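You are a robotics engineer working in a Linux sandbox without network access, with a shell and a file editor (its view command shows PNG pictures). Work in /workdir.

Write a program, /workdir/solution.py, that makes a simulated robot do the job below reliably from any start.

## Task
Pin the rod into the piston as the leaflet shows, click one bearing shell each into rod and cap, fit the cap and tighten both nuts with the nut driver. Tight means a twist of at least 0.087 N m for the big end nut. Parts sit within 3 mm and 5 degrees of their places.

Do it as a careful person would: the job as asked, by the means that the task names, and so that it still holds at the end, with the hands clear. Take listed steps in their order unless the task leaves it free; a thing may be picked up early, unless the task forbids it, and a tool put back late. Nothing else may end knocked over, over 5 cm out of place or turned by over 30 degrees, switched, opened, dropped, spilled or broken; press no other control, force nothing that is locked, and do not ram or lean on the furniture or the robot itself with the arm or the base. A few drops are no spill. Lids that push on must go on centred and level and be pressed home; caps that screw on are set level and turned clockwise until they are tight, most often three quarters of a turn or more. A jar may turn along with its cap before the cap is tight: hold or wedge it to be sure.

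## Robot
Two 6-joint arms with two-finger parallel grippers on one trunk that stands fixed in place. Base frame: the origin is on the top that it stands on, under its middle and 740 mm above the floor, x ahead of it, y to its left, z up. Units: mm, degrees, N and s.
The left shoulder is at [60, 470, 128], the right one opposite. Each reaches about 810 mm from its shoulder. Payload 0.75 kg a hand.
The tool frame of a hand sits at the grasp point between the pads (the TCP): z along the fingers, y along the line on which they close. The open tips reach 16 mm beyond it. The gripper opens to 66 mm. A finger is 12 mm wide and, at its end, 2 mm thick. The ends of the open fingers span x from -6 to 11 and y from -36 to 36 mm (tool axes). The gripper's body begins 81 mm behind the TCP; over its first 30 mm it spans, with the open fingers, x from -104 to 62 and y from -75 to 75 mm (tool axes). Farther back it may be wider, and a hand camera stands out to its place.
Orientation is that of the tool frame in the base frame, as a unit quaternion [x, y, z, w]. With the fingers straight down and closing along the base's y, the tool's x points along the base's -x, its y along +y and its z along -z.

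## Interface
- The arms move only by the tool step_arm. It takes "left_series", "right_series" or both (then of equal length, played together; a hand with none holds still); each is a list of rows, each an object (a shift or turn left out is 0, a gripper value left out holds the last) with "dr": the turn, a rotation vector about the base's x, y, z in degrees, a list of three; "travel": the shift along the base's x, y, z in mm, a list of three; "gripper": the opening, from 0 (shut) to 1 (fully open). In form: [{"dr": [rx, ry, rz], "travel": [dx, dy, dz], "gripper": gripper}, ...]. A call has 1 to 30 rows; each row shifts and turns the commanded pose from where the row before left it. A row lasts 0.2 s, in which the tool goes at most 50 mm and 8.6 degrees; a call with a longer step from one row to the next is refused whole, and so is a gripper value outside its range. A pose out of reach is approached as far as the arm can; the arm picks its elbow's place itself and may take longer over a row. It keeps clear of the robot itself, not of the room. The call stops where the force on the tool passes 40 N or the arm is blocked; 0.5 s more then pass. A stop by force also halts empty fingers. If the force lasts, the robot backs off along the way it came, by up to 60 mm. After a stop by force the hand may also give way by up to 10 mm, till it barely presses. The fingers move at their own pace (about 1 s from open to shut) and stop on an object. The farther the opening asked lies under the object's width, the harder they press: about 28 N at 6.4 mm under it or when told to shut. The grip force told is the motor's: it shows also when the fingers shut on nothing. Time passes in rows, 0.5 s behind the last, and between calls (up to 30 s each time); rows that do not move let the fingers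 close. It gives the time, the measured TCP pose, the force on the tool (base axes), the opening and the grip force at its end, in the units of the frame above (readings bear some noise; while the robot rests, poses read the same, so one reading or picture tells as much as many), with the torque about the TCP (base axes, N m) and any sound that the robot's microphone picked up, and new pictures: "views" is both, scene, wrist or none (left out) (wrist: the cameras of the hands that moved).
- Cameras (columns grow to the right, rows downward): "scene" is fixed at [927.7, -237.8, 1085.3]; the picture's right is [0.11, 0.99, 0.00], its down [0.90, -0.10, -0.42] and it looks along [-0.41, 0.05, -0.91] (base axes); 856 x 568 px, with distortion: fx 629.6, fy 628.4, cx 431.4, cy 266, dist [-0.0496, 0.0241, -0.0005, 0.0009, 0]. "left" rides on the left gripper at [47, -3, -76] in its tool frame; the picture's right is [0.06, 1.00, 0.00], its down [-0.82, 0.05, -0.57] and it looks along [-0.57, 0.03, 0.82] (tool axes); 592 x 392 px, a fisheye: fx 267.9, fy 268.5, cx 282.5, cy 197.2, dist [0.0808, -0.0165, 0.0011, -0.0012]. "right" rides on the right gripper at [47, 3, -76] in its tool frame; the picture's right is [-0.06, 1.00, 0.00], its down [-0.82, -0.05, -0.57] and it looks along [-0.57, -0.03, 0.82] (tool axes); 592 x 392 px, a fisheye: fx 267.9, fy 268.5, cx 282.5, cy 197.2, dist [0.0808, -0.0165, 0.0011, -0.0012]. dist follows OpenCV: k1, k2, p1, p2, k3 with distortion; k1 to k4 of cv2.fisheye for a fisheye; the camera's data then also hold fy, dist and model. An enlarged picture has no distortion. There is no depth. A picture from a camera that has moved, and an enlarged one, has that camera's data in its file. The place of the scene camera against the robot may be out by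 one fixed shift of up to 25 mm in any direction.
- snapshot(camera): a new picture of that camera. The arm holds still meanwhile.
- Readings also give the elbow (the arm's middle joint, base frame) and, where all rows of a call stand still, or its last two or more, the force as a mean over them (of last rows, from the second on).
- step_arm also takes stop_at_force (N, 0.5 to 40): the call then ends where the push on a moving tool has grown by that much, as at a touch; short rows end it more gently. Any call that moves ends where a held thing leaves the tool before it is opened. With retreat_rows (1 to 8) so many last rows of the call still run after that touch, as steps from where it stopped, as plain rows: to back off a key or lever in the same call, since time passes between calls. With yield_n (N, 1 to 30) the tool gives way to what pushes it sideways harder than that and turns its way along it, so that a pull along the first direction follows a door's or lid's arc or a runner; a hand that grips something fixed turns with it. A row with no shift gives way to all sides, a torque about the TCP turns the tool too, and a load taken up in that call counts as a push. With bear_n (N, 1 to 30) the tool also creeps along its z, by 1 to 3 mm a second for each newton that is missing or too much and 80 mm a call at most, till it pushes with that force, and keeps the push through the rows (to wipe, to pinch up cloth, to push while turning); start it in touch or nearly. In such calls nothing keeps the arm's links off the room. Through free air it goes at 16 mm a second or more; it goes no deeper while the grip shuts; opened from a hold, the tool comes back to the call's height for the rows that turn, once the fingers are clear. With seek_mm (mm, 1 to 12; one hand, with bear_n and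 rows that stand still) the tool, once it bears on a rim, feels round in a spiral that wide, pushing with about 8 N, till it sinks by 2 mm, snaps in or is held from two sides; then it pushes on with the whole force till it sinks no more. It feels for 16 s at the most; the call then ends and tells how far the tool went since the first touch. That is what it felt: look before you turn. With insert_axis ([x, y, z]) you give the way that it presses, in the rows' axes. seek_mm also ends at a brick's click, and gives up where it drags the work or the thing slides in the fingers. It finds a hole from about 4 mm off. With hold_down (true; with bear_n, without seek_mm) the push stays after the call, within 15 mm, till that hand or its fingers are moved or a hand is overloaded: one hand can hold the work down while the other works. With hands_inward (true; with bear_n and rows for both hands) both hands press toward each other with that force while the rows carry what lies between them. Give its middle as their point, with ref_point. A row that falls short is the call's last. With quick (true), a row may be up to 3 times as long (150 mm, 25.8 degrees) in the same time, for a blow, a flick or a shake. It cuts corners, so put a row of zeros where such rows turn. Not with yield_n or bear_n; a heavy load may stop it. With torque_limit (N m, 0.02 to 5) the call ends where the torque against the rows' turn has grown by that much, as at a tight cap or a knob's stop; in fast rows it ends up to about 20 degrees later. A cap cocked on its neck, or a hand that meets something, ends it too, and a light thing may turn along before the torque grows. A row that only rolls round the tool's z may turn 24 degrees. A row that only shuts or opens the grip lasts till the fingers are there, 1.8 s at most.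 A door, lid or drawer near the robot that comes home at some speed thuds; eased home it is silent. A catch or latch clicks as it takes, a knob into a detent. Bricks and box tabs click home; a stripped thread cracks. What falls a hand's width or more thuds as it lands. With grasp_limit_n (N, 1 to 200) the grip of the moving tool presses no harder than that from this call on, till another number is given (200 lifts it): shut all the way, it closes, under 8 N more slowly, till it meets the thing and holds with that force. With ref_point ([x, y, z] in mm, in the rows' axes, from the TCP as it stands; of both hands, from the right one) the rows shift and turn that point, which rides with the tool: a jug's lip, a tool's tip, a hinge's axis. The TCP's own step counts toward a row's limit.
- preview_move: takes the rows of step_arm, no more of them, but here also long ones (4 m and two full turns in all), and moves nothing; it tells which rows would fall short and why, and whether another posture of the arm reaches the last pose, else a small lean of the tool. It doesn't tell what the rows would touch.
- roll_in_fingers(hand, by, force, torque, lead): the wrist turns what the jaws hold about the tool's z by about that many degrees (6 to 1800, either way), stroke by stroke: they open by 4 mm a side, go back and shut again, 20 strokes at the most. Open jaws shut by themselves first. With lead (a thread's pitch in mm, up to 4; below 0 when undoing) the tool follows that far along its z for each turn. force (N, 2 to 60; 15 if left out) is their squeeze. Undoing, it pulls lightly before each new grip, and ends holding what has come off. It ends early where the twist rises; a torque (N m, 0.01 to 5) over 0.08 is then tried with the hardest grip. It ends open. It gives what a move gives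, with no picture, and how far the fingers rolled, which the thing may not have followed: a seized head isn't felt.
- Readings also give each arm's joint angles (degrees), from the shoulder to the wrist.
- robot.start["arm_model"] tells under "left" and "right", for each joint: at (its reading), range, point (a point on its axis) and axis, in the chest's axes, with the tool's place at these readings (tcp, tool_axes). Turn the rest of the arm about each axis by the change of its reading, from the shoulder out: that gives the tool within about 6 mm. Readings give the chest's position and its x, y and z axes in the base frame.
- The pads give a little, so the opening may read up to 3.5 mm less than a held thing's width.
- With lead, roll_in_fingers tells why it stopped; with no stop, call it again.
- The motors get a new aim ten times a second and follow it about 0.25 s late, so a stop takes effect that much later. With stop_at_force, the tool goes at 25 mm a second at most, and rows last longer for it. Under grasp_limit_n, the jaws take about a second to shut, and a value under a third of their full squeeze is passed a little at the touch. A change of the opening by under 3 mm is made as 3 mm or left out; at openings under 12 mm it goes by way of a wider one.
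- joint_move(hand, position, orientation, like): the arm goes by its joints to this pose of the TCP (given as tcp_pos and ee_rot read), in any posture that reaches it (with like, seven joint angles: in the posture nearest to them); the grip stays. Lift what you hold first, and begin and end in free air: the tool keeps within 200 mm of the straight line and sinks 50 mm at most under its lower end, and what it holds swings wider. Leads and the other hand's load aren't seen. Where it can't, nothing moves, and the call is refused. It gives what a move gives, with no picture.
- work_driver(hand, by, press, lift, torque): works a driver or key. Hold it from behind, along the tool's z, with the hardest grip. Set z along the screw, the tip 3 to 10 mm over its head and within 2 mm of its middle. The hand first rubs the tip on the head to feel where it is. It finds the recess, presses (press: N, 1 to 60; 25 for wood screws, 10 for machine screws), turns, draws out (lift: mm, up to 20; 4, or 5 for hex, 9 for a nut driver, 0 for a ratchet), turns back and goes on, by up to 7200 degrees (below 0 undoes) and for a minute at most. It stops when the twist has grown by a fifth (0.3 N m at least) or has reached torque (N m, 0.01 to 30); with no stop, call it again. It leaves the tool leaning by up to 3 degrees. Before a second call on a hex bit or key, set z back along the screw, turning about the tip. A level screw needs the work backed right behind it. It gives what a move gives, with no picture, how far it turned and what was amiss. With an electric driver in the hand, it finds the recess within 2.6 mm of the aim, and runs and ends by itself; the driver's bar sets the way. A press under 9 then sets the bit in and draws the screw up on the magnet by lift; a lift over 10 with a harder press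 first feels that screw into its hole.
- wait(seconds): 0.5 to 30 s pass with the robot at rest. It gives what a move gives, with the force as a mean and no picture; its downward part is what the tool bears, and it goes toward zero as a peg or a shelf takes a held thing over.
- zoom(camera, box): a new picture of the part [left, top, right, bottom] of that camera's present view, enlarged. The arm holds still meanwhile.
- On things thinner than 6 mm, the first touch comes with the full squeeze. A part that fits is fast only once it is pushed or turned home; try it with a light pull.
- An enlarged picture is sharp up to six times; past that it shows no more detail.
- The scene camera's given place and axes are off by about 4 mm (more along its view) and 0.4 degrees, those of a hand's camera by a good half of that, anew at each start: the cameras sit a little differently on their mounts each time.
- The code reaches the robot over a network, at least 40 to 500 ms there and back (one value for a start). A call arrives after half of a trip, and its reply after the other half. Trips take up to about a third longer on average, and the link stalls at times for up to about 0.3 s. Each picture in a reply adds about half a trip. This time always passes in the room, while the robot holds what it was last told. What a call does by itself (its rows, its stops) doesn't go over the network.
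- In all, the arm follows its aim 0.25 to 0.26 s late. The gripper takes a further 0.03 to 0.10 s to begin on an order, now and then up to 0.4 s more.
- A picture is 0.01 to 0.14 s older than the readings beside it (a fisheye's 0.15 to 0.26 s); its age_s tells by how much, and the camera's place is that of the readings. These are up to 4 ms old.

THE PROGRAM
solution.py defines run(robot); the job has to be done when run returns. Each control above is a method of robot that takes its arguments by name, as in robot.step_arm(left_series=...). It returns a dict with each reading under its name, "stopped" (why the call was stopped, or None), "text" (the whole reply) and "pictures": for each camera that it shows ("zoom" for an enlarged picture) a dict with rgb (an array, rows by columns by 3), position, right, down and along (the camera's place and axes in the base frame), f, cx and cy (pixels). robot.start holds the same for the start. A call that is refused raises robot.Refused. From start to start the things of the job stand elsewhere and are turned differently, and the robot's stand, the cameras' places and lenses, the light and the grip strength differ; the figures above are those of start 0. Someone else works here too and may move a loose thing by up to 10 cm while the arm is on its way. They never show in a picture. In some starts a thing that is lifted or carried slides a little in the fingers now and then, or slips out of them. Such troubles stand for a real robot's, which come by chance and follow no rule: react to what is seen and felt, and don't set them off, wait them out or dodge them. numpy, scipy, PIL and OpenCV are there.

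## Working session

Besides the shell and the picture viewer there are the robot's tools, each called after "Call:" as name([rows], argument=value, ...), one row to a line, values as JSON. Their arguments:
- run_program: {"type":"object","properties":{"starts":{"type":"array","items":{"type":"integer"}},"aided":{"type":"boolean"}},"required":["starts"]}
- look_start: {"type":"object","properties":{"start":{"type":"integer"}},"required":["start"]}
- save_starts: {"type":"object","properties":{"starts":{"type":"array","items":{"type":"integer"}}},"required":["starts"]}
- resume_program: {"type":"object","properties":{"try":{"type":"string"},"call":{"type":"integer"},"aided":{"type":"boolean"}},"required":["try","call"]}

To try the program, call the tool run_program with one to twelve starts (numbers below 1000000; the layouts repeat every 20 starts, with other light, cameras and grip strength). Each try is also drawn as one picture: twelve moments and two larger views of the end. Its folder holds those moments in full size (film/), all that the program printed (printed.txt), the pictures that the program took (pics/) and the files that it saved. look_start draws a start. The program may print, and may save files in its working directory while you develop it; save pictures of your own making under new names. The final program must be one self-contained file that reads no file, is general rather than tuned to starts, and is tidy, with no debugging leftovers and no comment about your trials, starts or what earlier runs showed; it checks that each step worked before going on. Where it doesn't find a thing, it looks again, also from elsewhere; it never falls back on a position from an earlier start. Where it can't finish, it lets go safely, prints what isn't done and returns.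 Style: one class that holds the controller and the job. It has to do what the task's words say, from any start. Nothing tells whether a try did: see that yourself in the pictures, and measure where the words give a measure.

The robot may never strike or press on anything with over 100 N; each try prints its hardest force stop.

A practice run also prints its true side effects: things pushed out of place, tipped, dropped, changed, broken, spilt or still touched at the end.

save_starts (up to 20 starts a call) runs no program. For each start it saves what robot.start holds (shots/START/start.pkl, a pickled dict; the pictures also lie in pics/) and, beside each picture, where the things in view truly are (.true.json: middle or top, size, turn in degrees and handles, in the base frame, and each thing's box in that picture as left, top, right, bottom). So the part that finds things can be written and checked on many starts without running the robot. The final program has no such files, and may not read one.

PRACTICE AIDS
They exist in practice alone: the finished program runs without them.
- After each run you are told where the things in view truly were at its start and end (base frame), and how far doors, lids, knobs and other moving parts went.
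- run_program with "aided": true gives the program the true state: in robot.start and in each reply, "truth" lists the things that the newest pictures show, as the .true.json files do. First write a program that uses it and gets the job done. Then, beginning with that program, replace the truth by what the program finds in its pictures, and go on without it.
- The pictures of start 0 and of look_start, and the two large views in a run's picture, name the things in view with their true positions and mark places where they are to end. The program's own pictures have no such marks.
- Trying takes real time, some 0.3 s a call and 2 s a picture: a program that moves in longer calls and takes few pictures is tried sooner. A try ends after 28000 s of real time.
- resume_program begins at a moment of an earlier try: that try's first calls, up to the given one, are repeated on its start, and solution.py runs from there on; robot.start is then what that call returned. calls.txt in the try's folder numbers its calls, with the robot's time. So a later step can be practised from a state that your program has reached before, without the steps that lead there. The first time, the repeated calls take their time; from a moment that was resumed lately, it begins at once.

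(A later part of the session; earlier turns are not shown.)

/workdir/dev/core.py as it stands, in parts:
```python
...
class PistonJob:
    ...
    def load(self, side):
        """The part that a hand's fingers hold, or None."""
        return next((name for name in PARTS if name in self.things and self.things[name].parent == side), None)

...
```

```bash
cd /workdir; ls; ls src; wc -l src/*; cat /tmp/e3.py; ls shots/0/pics; python -c "
import json;d=json.load(open('/workdir/shots/0/pics/000_scene.true.json'));print(json.dumps(d)[:1500])"
```

```text
build.py
dev
lay.py
mont.py
old
pics
runs
shots
solution.py
src
start0
a_geometry.py
b_models.py
c_fit.py
d_arm.py
e_job.py
f_steps.py
g_leaflet.py
   272 src/a_geometry.py
   204 src/b_models.py
   186 src/c_fit.py
   222 src/d_arm.py
   710 src/e_job.py
   263 src/f_steps.py
   437 src/g_leaflet.py
  2294 total
import sys; sys.path.insert(0,'/workdir/dev')
from off import *
import json
os.system('rm /workdir/dev/cache/lay0.pkl')
for k in range(20):
    J=stage(layout(k),6); J.log=lambda *a:0; J.things['rod'].pose=pose(SPLIT_FACE*Z); J.put('cap',spin(0,180),spread(1,1),'rod')
    tr=json.load(open(glob.glob(f'/workdir/shots/{k}/pics/*scene.true.json')[0])); tr=tr['things'] if isinstance(tr,dict) else tr
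    nuts=[t for t in tr if 'nut' in t['name'] and 'driver' not in t['name']]
    P=sorted([(apply(inv(BOARD[k]),t.get('middle') or t.get('position')),t.get('turn',0)) for t in nuts],key=lambda p:-p[0][1])
    out=[]
    for (p,y),n,end in zip(P,NUTS,(1,-1)): J.put(n,pose((*p[:2],ground_at(p)),(0,0,17.0*k)),spread(1,1))
    for (p,y),n,end in zip(P,NUTS,(1,-1)):
        c=J.choose(n,[20*Z],J.stud(end,STUD_TOP)@spin(2,range(0,60,10)),[15*Z])
        try: a=J.widest_arc([c.side],J.stud(end,STUD_TOP),[c.last.poses[c.placing.min(0).argmin()]],18,['rod'])[2]
        except Unfinished: a=-1
        v=min(J.viewpoint(s,p,80,w)[1] for s in SIDES for w in (0,-40,40))
        out.append(f'{p[:2].round()} {c.taker[0]}{c.way[0]}{c.side[0]} {c.cost:.0f} arc{a:.0f} v{v:.0f}')
    lift=38
    for n,end in zip(NUTS,(1,-1)):
        J.put(n,pose((0,end*31,30),(0,0,13.0*k)),spread(1,1),'rod')
    for n,end in zip(NUTS,(1,-1)):
        c=J.choose('driver',[lift*Z],J.where(n)@spin(2,30)@SIXTHS,[15*Z]); lift=18
        J.put('driver',pose((0,end*31,25),(0,0,7.0*k)),spread(1,1),'rod')
        s,T,a=J.widest_arc(SIDES,J.stud(end,CAP_BOSS+4),hand_poses((0,0,55),range(50,71,5),0,0,9),44,['driver'])
        out.append(f'| {c.taker[0]}{c.way[0]}{c.side[0]} {c.cost:.0f} {s[0]}{a:.0f}')
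    c=J.choose('driver',[18*Z],pose(5*Z)@pose(HOMES['driver'])@spin(2,range(0,360,15)),[15*Z]); out.append(f'| {c.taker[0]}{c.way[0]}{c.side[0]} {c.cost:.0f}')
    print(k,' '.join(out),flush=True)
000_left.json
000_left.png
000_left.true.json
000_right.json
000_right.png
000_right.true.json
000_scene.json
000_scene.png
000_scene.true.json
{"time_s": 0.0, "things": [{"name": "forged piston rod", "centre": [485.0, -130.0, 100.0], "size": [78.0, 20.0, 166.0], "yaw": 90.0, "tilt": 0, "foot_top_z": [16.0, 183.0], "box": [438, 240, 486, 283]}, {"name": "wrist pin", "centre": [615.0, -120.0, 35.0], "size": [18.0, 18.0, 56.0], "yaw": 90.0, "tilt": 90, "foot_top_z": [26.0, 44.0], "box": [468, 331, 483, 364]}, {"name": "big end cap", "centre": [485.0, 190.0, 34.0], "size": [78.0, 20.0, 29.0], "yaw": 90.0, "tilt": 0, "foot_top_z": [19.0, 48.0], "box": [608, 251, 654, 270]}, {"name": "bearing shell", "centre": [615.0, -240.0, 35.0], "size": [47.0, 21.0, 23.0], "yaw": 90.0, "tilt": 0, "foot_top_z": [23.0, 47.0], "box": [392, 345, 421, 363]}, {"name": "bearing shell", "centre": [515.0, -240.0, 35.0], "size": [47.0, 21.0, 23.0], "yaw": 90.0, "tilt": 0, "foot_top_z": [23.0, 47.0], "box": [388, 292, 415, 309]}, {"name": "big end nut", "centre": [395.0, 108.0, 20.0], "size": [10.0, 12.0, 9.0], "yaw": 117.0, "tilt": 0, "foot_top_z": [15.0, 24.0], "box": [573, 223, 580, 230]}, {"name": "big end nut", "centre": [457.0, 264.0, 20.0], "size": [10.0, 12.0, 9.0], "yaw": -54.0, "tilt": 0, "foot_top_z": [15.0, 24.0], "box": [659, 243, 667, 250]}, {"name": "mailer leaflet", "centre": [233.0, -860.0, 173.0], "size": [420.0, 193.0, 265.0], "yaw": 90.0, "tilt": 0, "foot_top_z": [40.0, 305.0], "box": [-27, 73, 183, 253]}, {"name": "piston leaflet", "centre": [243.0, -34.0, 133.0], "size": [420.0, 193.0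, 265.0], "yaw": 90.0, "tilt": 0, "foot_
```

```bash
cd /workdir; cat src/a_geometry.py src/b_models.py
```

```text
import functools
import itertools
from types import SimpleNamespace as Record

import cv2
import numpy as np
from scipy.linalg import block_diag
from scipy.ndimage import maximum_filter
from scipy.spatial.transform import Rotation

X, Y, Z = np.eye(3)


# ---------------------------------------------------------------- poses

def pose(shift=(0, 0, 0), turn=(0, 0, 0)):
    """A 4 x 4 pose from a shift (mm) and a rotation vector (degrees)."""
    out = np.eye(4)
    out[:3, :3] = cv2.Rodrigues(np.radians(np.asarray(turn, float)))[0]
    out[:3, 3] = shift
    return out


def frame(origin, x, y, z):
    out = np.eye(4)
    out[:3] = np.array([x, y, z, origin], float).T
    return out


def inv(T):
    out = np.eye(4)
    out[:3, :3] = T[:3, :3].T
    out[:3, 3] = -T[:3, :3].T @ T[:3, 3]
    return out


def apply(T, points):
    return np.asarray(points, float) @ T[:3, :3].T + T[:3, 3]


def turn_of(T):
    """The rotation vector of a pose, in degrees."""
    return Rotation.from_matrix(T[:3, :3]).as_rotvec(degrees=True)


def twist_of(T):
    """The six numbers from which pose() makes T."""
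    return np.r_[T[:3, 3], turn_of(T)]


def flattened(T):
    """The part of a pose that is a slide over the table."""
    return pose((*T[:2, 3], 0), np.degrees(np.arctan2(T[1, 0], T[0, 0])) * Z)


def unit(v):
    v = np.asarray(v, float)
    return v / np.maximum(np.linalg.norm(v, axis=-1, keepdims=True), 1e-12)


def norm(v):
    return float(np.linalg.norm(v))


# ---------------------------------------------------------------- shapes

def loft(rings, step=1.5, bare=(), crease=24):
    """A solid through rings of corners: its faces as triangles and points along its edges.

    Rings listed in bare give no edges; edges flatter than crease degrees count as outline only.
    """
    rings = np.array(rings, float)
    along = rings[-1].mean(0) - rings[0].mean(0)
    middle = rings[len(rings) // 2]
    if np.cross(middle, np.roll(middle, -1, 0)).sum(0) @ along < 0:
        rings = rings[:, ::-1]
    ahead = np.roll(rings, -1, 1)
    sides = unit(np.cross(ahead[1:] - rings[:-1], rings[1:] - ahead[:-1]))
    count = rings.shape[1]
    ends = [sign * unit(np.cross(rings[k], ahead[k]).sum(0)) for k, sign in ((0, -1), (-1, 1))]
    normals = np.concatenate([[np.tile(ends[0], (count, 1))], sides, [np.tile(ends[1], (count, 1))]])
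    hubs = [np.tile(rings[k].mean(0), (count, 1)) for k in (0, -1)]
    triangles = np.concatenate([
        np.stack([rings[:-1], ahead[:-1], ahead[1:]], 2).reshape(-1, 3, 3),
        np.stack([rings[:-1], ahead[1:], rings[1:]], 2).reshape(-1, 3, 3),
        np.stack([hubs[0], ahead[0], rings[0]], 1), np.stack([hubs[1], rings[-1], ahead[-1]], 1)])
    facing = np.concatenate([sides.reshape(-1, 3)] * 2 + [normals[0], normals[-1]])
    shown = [k for k in range(len(rings)) if k not in bare]
    edges = np.concatenate([
        np.stack([rings, ahead, normals[:-1], normals[1:]], 2)[shown].reshape(-1, 4, 3),
        np.stack([rings[:-1], rings[1:], sides, np.roll(sides, 1, 1)], 2).reshape(-1, 4, 3)])
    return edge_points(edges, step, crease, triangles, facing)


def edge_points(edges, step, crease, triangles=np.zeros((0, 3, 3)), facing=np.zeros((0, 3))):
    """A shape from edges given as start, end and the normals of the two faces that meet there."""
    counts = np.maximum(1, np.round(np.linalg.norm(edges[:, 1] - edges[:, 0], axis=1) / step)).astype(int)
    a, b, left, right = np.repeat(edges, counts, 0).transpose(1, 0, 2)
    share = np.concatenate([(np.arange(n) + 0.5) / n for n in counts])[:, None]
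    return Record(points=a + (b - a) * share, tangents=unit(b - a), left=left, right=right,
                  sharp=(left * right).sum(1) < np.cos(np.radians(crease)),
                  triangles=triangles, facing=facing)


def lift(outline, axis, height):
    """Flat corners as points in the plane at this height along axis 0, 1 or 2."""
    return np.insert(np.asarray(outline, float), axis, height, axis=1)


def prism(outline, axis, low, high, **options):
    return loft([lift(outline, axis, low), lift(outline, axis, high)], **options)


def rectangle(u0, u1, v0, v1):
    return np.array([(u0, v0), (u1, v0), (u1, v1), (u0, v1)], float)


def block(x0, x1, y0, y1, z0, z1, **options):
    return prism(rectangle(x0, x1, y0, y1), 2, z0, z1, **options)


def arc(radius, start=0, end=360, count=32, centre=(0, 0)):
    angles = np.radians(np.linspace(start, end, count, endpoint=abs(end - start) < 360))
    return np.c_[np.cos(angles), np.sin(angles)] * radius + centre


def lathe(profile, axis, centre=(0, 0), count=32, **options):
    """A turned solid from (radius, height) pairs."""
    return loft([lift(arc(r, count=count, centre=centre), axis, h) for r, h in profile], **options)


def marking(outline, axis, height, side, step=1.5):
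    """A closed line on a face, such as the rim of a hole."""
    ring = lift(outline, axis, height)
    normal = np.tile(np.eye(3)[axis] * side, (len(ring), 1))
    shape = edge_points(np.stack([ring, np.roll(ring, -1, 0), normal, normal], 1), step, 0)
    shape.sharp[:] = True
    return shape


def moved(T, shape):
    R = T[:3, :3].T
    return Record(points=apply(T, shape.points), tangents=shape.tangents @ R, left=shape.left @ R,
                  right=shape.right @ R, sharp=shape.sharp, triangles=apply(T, shape.triangles),
                  facing=shape.facing @ R)


def joined(shapes):
    return Record(**{key: np.concatenate([vars(s)[key] for s in shapes]) for key in vars(shapes[0])})


def trimmed(shape, keep):
    """The same solid with only some of its edge points."""
    return Record(**{key: value if key in ("triangles", "facing") else value[keep]
                     for key, value in vars(shape).items()})


# ---------------------------------------------------------------- pictures

def camera_pose(picture):
    T = frame(picture["position"], picture["right"], picture["down"], picture["along"])
    u, _, v = np.linalg.svd(T[:3, :3])
    T[:3, :3] = u @ v
    return T


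def project(picture, points):
    """Pixels of points given in the camera's axes."""
    points = np.asarray(points, float).reshape(-1, 3)
    depth = np.maximum(points[:, 2:], 1e-3)
    flat = points[:, :2] / depth
    k = picture.get("dist")
    if picture.get("model") == "fisheye":
        r = np.maximum(np.linalg.norm(flat, axis=1, keepdims=True), 1e-9)
        a = np.arctan(r)
        flat = flat / r * a * (1 + k[0] * a ** 2 + k[1] * a ** 4 + k[2] * a ** 6 + k[3] * a ** 8)
    elif k is not None:
        r2 = np.minimum((flat ** 2).sum(1, keepdims=True), 2.0)
        x, y = flat[:, :1], flat[:, 1:]
        flat = (flat * (1 + k[0] * r2 + k[1] * r2 ** 2 + k[4] * r2 ** 3)
                + np.c_[2 * k[2] * x * y + k[3] * (r2 + 2 * x * x), k[2] * (r2 + 2 * y * y) + 2 * k[3] * x * y])
    return flat * [picture["f"], picture.get("fy", picture["f"])] + [picture["cx"], picture["cy"]]


def rays(picture, pixels):
    """Unit directions, in the camera's axes, of pixels."""
    pixels = np.asarray(pixels, float).reshape(-1, 1, 2)
    K = np.array([[picture["f"], 0, picture["cx"]], [0, picture.get("fy", picture["f"]), picture["cy"]], [0, 0, 1]])
    k = np.asarray(picture.get("dist", np.zeros(5)), float)
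    undo = cv2.fisheye.undistortPoints if picture.get("model") == "fisheye" else cv2.undistortPoints
    flat = undo(pixels, K, k).reshape(-1, 2)
    return unit(np.c_[flat, np.ones(len(flat))])


def hidden(points, solids, slack=0.6):
    """Which points lie behind one of the solids, all given in the camera's axes."""
    distance = np.linalg.norm(points, axis=1)
    way = (points / distance[:, None]).astype(np.float32)
    out = np.zeros(len(points), bool)
    for triangles, facing in solids:
        offset = (triangles[:, 0] * facing).sum(1)
        front = (offset < -1e-6) & (triangles[:, :, 2].max(1) > 0)
        if not front.any():
            continue
        corners, facing, offset = triangles[front], facing[front], offset[front]
        centre = corners.reshape(-1, 3).mean(0)
        radius = np.linalg.norm(corners - centre, axis=2).max()
        near = np.nonzero(np.linalg.norm(np.cross(way, centre), axis=1) < radius)[0]
        walls = np.cross(corners, np.roll(corners, -1, 1))
        volume = (walls[:, 0] * corners[:, 2]).sum(1)
        walls = (walls * np.sign(volume)[:, None, None]).astype(np.float32)
        w = way[near]
        i, j = np.nonzero((w @ walls[:, 0].T > 0) & (w @ walls[:, 1].T > 0) & (w @ walls[:, 2].T > 0))
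        reach = offset[j] / np.minimum((w[i] * facing[j]).sum(1), -1e-9)
        crossings = -np.sign(volume[j]) * (reach < distance[near[i]] - slack)
        out[near] |= np.bincount(i, crossings, len(near)) > 0.5
    return out


def visible_edges(picture, camera, bodies, spacing=4.0):
    """For each (shape, pose), the numbers of its edge points that the picture should show."""
    height, width = picture["rgb"].shape[:2]
    back = inv(camera)
    local = [back @ T for _, T in bodies]
    solids = [(apply(L, s.triangles), s.facing @ L[:3, :3].T) for (s, _), L in zip(bodies, local)]
    out = []
    for (shape, _), L in zip(bodies, local):
        sight = unit(shape.points - inv(L)[:3, 3])
        a, b = (sight * shape.left).sum(1), (sight * shape.right).sum(1)
        index = np.nonzero((a * b < 0) | shape.sharp & (np.minimum(a, b) < 0))[0]
        points = apply(L, shape.points[index])
        pixels = project(picture, points)
        keep = ((points[:, 2] > 8) & (unit(points)[:, 2] > 0.47) & (pixels > 4).all(1)
                & (pixels < [width - 5, height - 5]).all(1)
                & (np.abs((sight[index] * shape.tangents[index]).sum(1)) < 0.97))
        index, points, pixels = index[keep], points[keep], pixels[keep]
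        keep = ~hidden(points, solids)
        index, pixels = index[keep], pixels[keep]
        out.append(index[np.unique((pixels // spacing) @ [1, 4096], return_index=True)[1]])
    return out


def edge_pixels(picture, L, shape, index):
    """Pixels and picture normals of a shape's edge points, at pose L in the camera's axes."""
    pixels = project(picture, apply(L, shape.points[index]))
    along = unit(project(picture, apply(L, shape.points[index] + 0.05 * shape.tangents[index])) - pixels)
    return pixels, np.c_[-along[:, 1], along[:, 0]]


def edge_image(picture):
    """The picture as the edge search reads it: dark tones lifted, lightly smoothed."""
    if "tones" not in picture:
        picture["tones"] = cv2.GaussianBlur(16 * np.sqrt(picture["rgb"].astype(np.float32) + 6), (0, 0), 0.7)
    return picture["tones"]


def edge_candidates(picture, pixels, normals, reach, count=4):
    """The strongest edges across each point: their offsets along the normal, and strengths."""
    offsets = np.arange(-reach - 2, reach + 3, dtype=np.float32)
    along = np.c_[normals[:, 1], -normals[:, 0]]
    profile = 0
    for side in (-2.0, -1.0, 0.0, 1.0, 2.0):
        at = ((pixels + side * along)[:, None] + offsets[None, :, None] * normals[:, None]).astype(np.float32)
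        profile = profile + cv2.remap(edge_image(picture), at[..., 0], at[..., 1], cv2.INTER_LINEAR,
                                      borderMode=cv2.BORDER_REPLICATE) / 5
    slope = np.sqrt(((profile[:, 2:] - profile[:, :-2]) ** 2).mean(2)) / 2
    before, at, after = slope[:, :-2], slope[:, 1:-1], slope[:, 2:]
    peaks = np.where((at >= before) & (at > after), at, 0)
    best = np.argsort(-peaks, 1)[:, :count]
    shift = (before - after) / np.minimum(2 * (before - 2 * at + after), -1e-6)
    return (np.take_along_axis(shift.clip(-0.5, 0.5), best, 1) + best - reach,
            np.take_along_axis(peaks, best, 1))


# ---------------------------------------------------------------- the things of the job
# The world is the board's frame: its origin lies on the table under the piston's axis, x runs along
# the wrist pin away from the robot and y along the board towards the nut driver.

BOARD_TOP, PIN_HEIGHT, ROD_LENGTH, STUD_Y, STUD_TOP, CAP_BOSS, NUT_HEIGHT = 15.0, 46.0, 120.0, 31.0, 31.0, 24.0, 9.0
SHELL_BORE, SPLIT_FACE, PITCH, SOCKET_DEPTH, HOLDER_DEPTH = 21.2, 165.3, 1.0, 8.1, 30.0
HOMES = {"piston": (0, 0, 0), "rod": (-70, -160, 151.6), "pin": (60, -150, 34.5), "cap": (-70, 160, 48),
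         "shell 1": (60, -270, 46.1), "shell 2": (-40, -270, 46.1), "driver": (20, 280, BOARD_TOP)}
LOADS = {"piston": (3.4, 33), "rod": (4.0, -52), "pin": (0.8, 0), "cap": (1.6, -14), "driver": (0.6, 55)}  # N, and at which z
GROUND_BOXES = np.array([(-900, 900, -1200, 1200, -100, 0), (-170, 130, -340, 340, 0, BOARD_TOP)])


def ground_at(place):
    """The height of the board or the table under a place."""
    return BOARD_TOP * (abs(place[0] + 20) < 150 and abs(place[1]) < 340)


def both_sides(outline):
    outline = np.array(outline, float)
    return np.r_[outline, (outline * [-1, 1])[::-1]]


def mirrored(boxes, axis):
    """Boxes (x0, x1, y0, y1, z0, z1) together with their mirror images."""
    boxes = np.array(boxes, float).reshape(-1, 3, 2)
    images = boxes.copy()
    images[:, axis] = -boxes[:, axis, ::-1]
    return np.r_[boxes, images].reshape(-1, 6)


def shifted(boxes, x, y):
    return np.array(boxes, float).reshape(-1, 6) + [x, x, y, y, 0, 0]


def blind(shape):
    """A solid that only hides what lies behind it."""
    return trimmed(shape, np.zeros(len(shape.points), bool))


def see_through(shape):
    """The edges of a solid, which hide nothing."""
    return Record(**dict(vars(shape), triangles=shape.triangles[:0], facing=shape.facing[:0]))


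def model(shapes, boxes):
    """What a thing looks like, and the boxes that the hands keep out of."""
    return Record(shape=joined(shapes), boxes=np.array(boxes, float).reshape(-1, 6))


def board_model():
    def vee(width, mouth, top, bottom):
        return [(width, BOARD_TOP), (width, top), (mouth, top), (0, bottom), (-mouth, top), (-width, top),
                (-width, BOARD_TOP)]

    def at(name, *shapes):
        return moved(pose((*HOMES[name][:2], 0)), joined(shapes))

    shapes = [prism(rectangle(-170, 130, -340, 340), 2, 0, 13.5, step=4, bare=(0,)),
              marking(rectangle(108.8, 125, -85, 85), 2, 15.2, 1, step=3), block(-46, 46, -56, 56, 15, 29)]
    for s in (-1, 1):
        shapes.append(prism(np.array([(40.2, 29), (56, 29), (56, 161), (44, 161), (40.2, 153)]) * [s, 1], 0, -22, 22))
        shapes += [prism(np.array([(11.2, 133), (22, 133), (22, 161), (15, 161), (11.2, 153)]) * [t, 1],
                         1, s * 32, s * 40.2) for t in (-1, 1)]
        shapes += [at("rod", block(-20.8, 20.8, s * 27.1, s * 39.7, 15, 129.3)),
                   at("pin", prism(vee(16.4, 8.3, 31, 23), 0, s * 12, s * 20))]
    shapes += [at("rod", block(-20.8, 20.8, -27.1, 27.1, 15, 42.7)), at("cap", block(-15.8, 15.8, -34.9, 34.9, 15, 18.3)),
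               at("driver", block(-20, 20, -20, 20, 15, 45), marking(arc(8.65), 2, 45, 1))]
    shapes += [at(name, prism(vee(29.3, 21.2, 37, 16), 0, -6, 6)) for name in ("shell 1", "shell 2")]
    boxes = [[(-46, 46, -56, 56, 0, 29), (57, 63, 137, 143, 0, 20), (57, 63, 187, 193, 0, 20)],
             mirrored([(-22, 22, 40.2, 56, 0, 161), *mirrored([(11.2, 22, 32, 45, 133, 161)], 0)], 1),
             shifted([*mirrored([(-21, 21, 27, 40, 0, 130)], 1), (-21, 21, -40, 40, 0, 43)], *HOMES["rod"][:2]),
             shifted(mirrored([(12, 20, -16.4, 16.4, 0, 31)], 0), *HOMES["pin"][:2]),
             shifted((-16, 16, -35, 35, 0, 19), *HOMES["cap"][:2]),
             shifted((-20, 20, -20, 20, 0, 45), *HOMES["driver"][:2])]
    boxes += [shifted((-6, 6, -29.3, 29.3, 0, 37), *HOMES[name][:2]) for name in ("shell 1", "shell 2")]
    return model(shapes, np.concatenate(boxes))


def piston_model():
    """It stands on its crown. A ring shuts the bore at -x, so the pin goes in at +x."""
    shapes = [lathe([(36, 15), (36, 30)], 2, count=48), marking(arc(7, centre=(0, PIN_HEIGHT)), 0, -28.8, -1)]
    for s in (-1, 1):
        boss = both_sides([(18, 30), (15.8, 55), (8, 62)])
        shapes += [see_through(prism(boss, 0, s * 10.9, s * 29)), blind(prism(boss, 0, s * 10.9, s * 27)),
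                   marking(arc(10.15, centre=(0, PIN_HEIGHT)), 0, s * 29, s),
                   marking(arc(9.1, centre=(0, PIN_HEIGHT)), 0, s * 10.9, -s),
                   prism(np.r_[arc(36, 50.3, 129.7, 11), arc(31.8, 136.3, 43.7, 11)] * [1, s], 2, 30, 67)]
        webs = joined([block(s * 20, s * 22.9, t * 15, t * 24.5, 30, 56) for t in (-1, 1)])
        shapes.append(trimmed(webs, (webs.points[:, 2] > 55.9) & (np.abs(np.abs(webs.points[:, 1]) - 19) < 3.5)))
    return model(shapes, [(-35, 35, -10, 10, 15, 30), (-30, 30, -20, 20, 15, 30),
                          *mirrored([(10.9, 29, -16.5, 16.5, 15, 55), (10.9, 29, -11, 11, 15, 62),
                                     (20, 23, -25, 25, 15, 56)], 0),
                          *mirrored([(-23, 23, 22, 29, 15, 67), (-14, 14, 29, 36, 15, 67), (-20, 20, 29, 33, 15, 67)], 1)])


def rod_model():
    """Its origin is the middle of the big end; z runs along the studs and x along the bores."""
    big_end = np.r_[[(12, -40.1), (26.3, -21.7), (39, -21.7), (39, 0)], arc(23.5, 0, -180, 25),
                    [(-39, 0), (-39, -21.7), (-26.3, -21.7), (-12, -40.1)]]
    shapes = [prism(big_end, 0, -10, 10, step=1), prism(both_sides([(12, -40.1), (8.1, -106.9)]), 0, -7, 7),
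              lathe([(15.5, -10), (15.5, 10)], 0, (0, -ROD_LENGTH), step=1)]
    for s in (-1, 1):
        shapes += [lathe([(3, 0), (3, STUD_TOP - 1), (2, STUD_TOP)], 2, (0, s * STUD_Y), 16, step=0.7, crease=50),
                   marking(arc(9.1, centre=(0, -ROD_LENGTH)), 0, s * 10, s)]
    return model(shapes, [(-10, 10, -15.5, 15.5, -135.5, -104.5), (-7, 7, -11, 11, -105, -40),
                          (-10, 10, -22, 22, -40, -22),
                          *mirrored([(-10, 10, 22, 39, -22, 0), (-3, 3, 28, 34, 0, STUD_TOP)], 1)])


def cap_model():
    """Its origin is the middle of its bore; z points out of the split face."""
    arch = prism(np.r_[[(17.5, -29), (21.5, -24), (23.51, -24)], arc(23.5, 0, -180, 25),
                       [(-23.51, -24), (-21.5, -24), (-17.5, -29)]], 0, -10, 10, step=1)
    shapes = [trimmed(arch, (np.abs(arch.points[:, 1]) < 23.2) | (arch.points[:, 2] > -3))]
    for s in (-1, 1):
        boss = prism(both_sides([(10, 23.5), (10, 35), (5, 39)]) * [1, s], 2, -CAP_BOSS, 0, step=1)
        hole = arc(3.45, count=16, centre=(0, s * STUD_Y))
        shapes += [trimmed(boss, np.abs(boss.points[:, 1]) > 23.8), marking(hole, 2, 0, 1), marking(hole, 2, -CAP_BOSS, -1)]
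    return model(shapes, [(-10, 10, -21, 21, -29, -22), *mirrored([(-10, 10, 21, 39, -CAP_BOSS, 0)], 1)])


def shell_model():
    """It lies in its frame as the cap does."""
    return model([prism(np.r_[arc(23.5, 0, -180, 25), arc(SHELL_BORE, -180, 0, 25)], 0, -10.2, 10.2, step=1)]
                 + [marking(rectangle(-10.2, 10.2, s * SHELL_BORE, s * 22.3), 2, 0, 1, step=1) for s in (-1, 1)],
                 [(-10.2, 10.2, -15, 15, -23.5, -SHELL_BORE), *mirrored([(-10.2, 10.2, 17, 23.5, -16, 0)], 1)])


def pin_model():
    return model([lathe([(7.6, -28), (9, -25.75), (9, 25.75), (7.6, 28)], 0, step=1, crease=50)]
                 + [marking(arc(5.43), 0, s * 28, s) for s in (-1, 1)], (-28, 28, -9, 9, -9, 9))


def hexagon(across, height):
    """Its flats face along x."""
    return lift(arc(across / np.sqrt(3), 30, 390, 6), 2, height)


def nut_model():
    return model([loft([hexagon(10, 0), hexagon(10, NUT_HEIGHT)], step=0.5),
                  marking(arc(3.1, count=24), 2, NUT_HEIGHT, 1, step=0.5)], (-5, 5, -5.5, 5.5, 0, NUT_HEIGHT))


def driver_model():
    """Its origin is the mouth of the socket, whose corners point along x; z runs up to the handle."""
    lobes = arc(1, count=36) * (1 - 0.07 * np.cos(np.radians(np.arange(36) * 60)))[:, None]
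    handle = [lift(lobes * r, 2, z) for r, z in ((8.5, 39.2), (14.9, 45.9), (14.9, 91.8), (11.4, 98))]
    return model([loft(handle, crease=40, bare=(1, 2)), lathe([(4.3, 18.4), (4.3, 39.2)], 2, bare=(0,)),
                  lathe([(7.8, 0), (7.8, 18.4), (6.3, 19.9)], 2, step=1, crease=60)],
                 [(-15, 15, -15, 15, 39, 98), (-7.5, 7.5, -7.5, 7.5, 0, 39)])


def leaflet_model():
    """Its frame lies in its face: the origin is the middle of the foot edge and z runs up the page."""
    card = block(-2, 0, -210, 210, 0, 304, step=6)
    return model([trimmed(card, card.points[:, 0] > -0.5), marking(rectangle(-202, 202, 7, 273), 0, 0.1, 1, step=8)],
                 [(-8, 0, -210, 210, 0, 304), (-90, 0, -210, 210, 0, 130)])


RESTS = {"nut": [(np.eye(4), 60)]}
LEAFLET_LEAN = pose((96, 0, 1), (0, -29.5, 0))


# ---------------------------------------------------------------- the hand, in the tool's axes

PAD = np.array([3.3, 0, 16.1])
FINGER_SECTIONS = [(16.1, -1.6, 8.2, 0, 0.8), (0, -7.3, 11.3, 1.7, 7.1), (-25, -16.4, 16.4, 4.3, 19.7),
                   (-40, -21.8, 19, 5.8, 26), (-46, -24, 24, 6.4, 42), (-76, -30, 22, 9, 42)]
FINGER_EDGES = [((8.23, 0.05, 16.43), (-1.6, -0.19, 15.83)), ((-1.6, -0.19, 15.83), (-19.2, 4.72, -32.8)),
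                ((9.48, -0.06, 13.9), (15.86, 17.55, -20.9)), ((1.7, 1.9, -2.2), (-10.5, 5.24, -36.3)),
                ((2.1, 1.86, -1.8), (6.01, 4.0, -22.6)), ((9.0, 0.5, 12.3), (15.3, 4.08, -20.9))]
PALM_BOXES = np.array([(-22, 22, -76, 76, -111, -76), (34, 63, -17, 17, -98, -66), (-119, -60, -28, 28, -146, -89),
                       (-62, 36, -26, 26, -200, -105)], float)
CAMERA_MOUNTS = {"left": pose((47.1, -2.8, -75.5), (-28.07, -26.4, 83.6)),
                 "right": pose((46.94, 2.83, -76.07), (-26.84, -28.52, 90.2))}


def finger_rings(gap, side):
    return np.array([lift(rectangle(x0, x1, side * (gap / 2 + y0), side * (gap / 2 + y1)), 2, z)
                     for z, x0, x1, y0, y1 in FINGER_SECTIONS])


def hand_boxes(gap):
    fingers = [(b[1], b[2], gap / 2 + a[3], gap / 2 + b[4], b[0], a[0])
               for a, b in zip(FINGER_SECTIONS, FINGER_SECTIONS[1:])]
    return np.r_[PALM_BOXES, mirrored(fingers, 1)]


@functools.cache
def hand_shape(gap):
    """The hand as something that hides things."""
    return blind(joined([loft(finger_rings(gap, s) * [1.04, 1, 1] + [0, 0, 0.6], step=99) for s in (-1, 1)]
                        + [block(*box, step=99) for box in PALM_BOXES[[0, 2, 3]]]))


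def finger_lines(gap):
    """The edges of the fingers that the hand's own camera always sees."""
    lines = np.array([(np.array(line) + [0, gap / 2, 0]) * [1, s, 1] for line in FINGER_EDGES for s in (-1, 1)])
    shape = edge_points(np.concatenate([lines, np.tile(X, (len(lines), 2, 1))], 1), 1.0, 0)
    shape.left = shape.right = unit(CAMERA_MOUNTS["left"][:3, 3] - shape.points)
    shape.sharp[:] = True
    return shape
```

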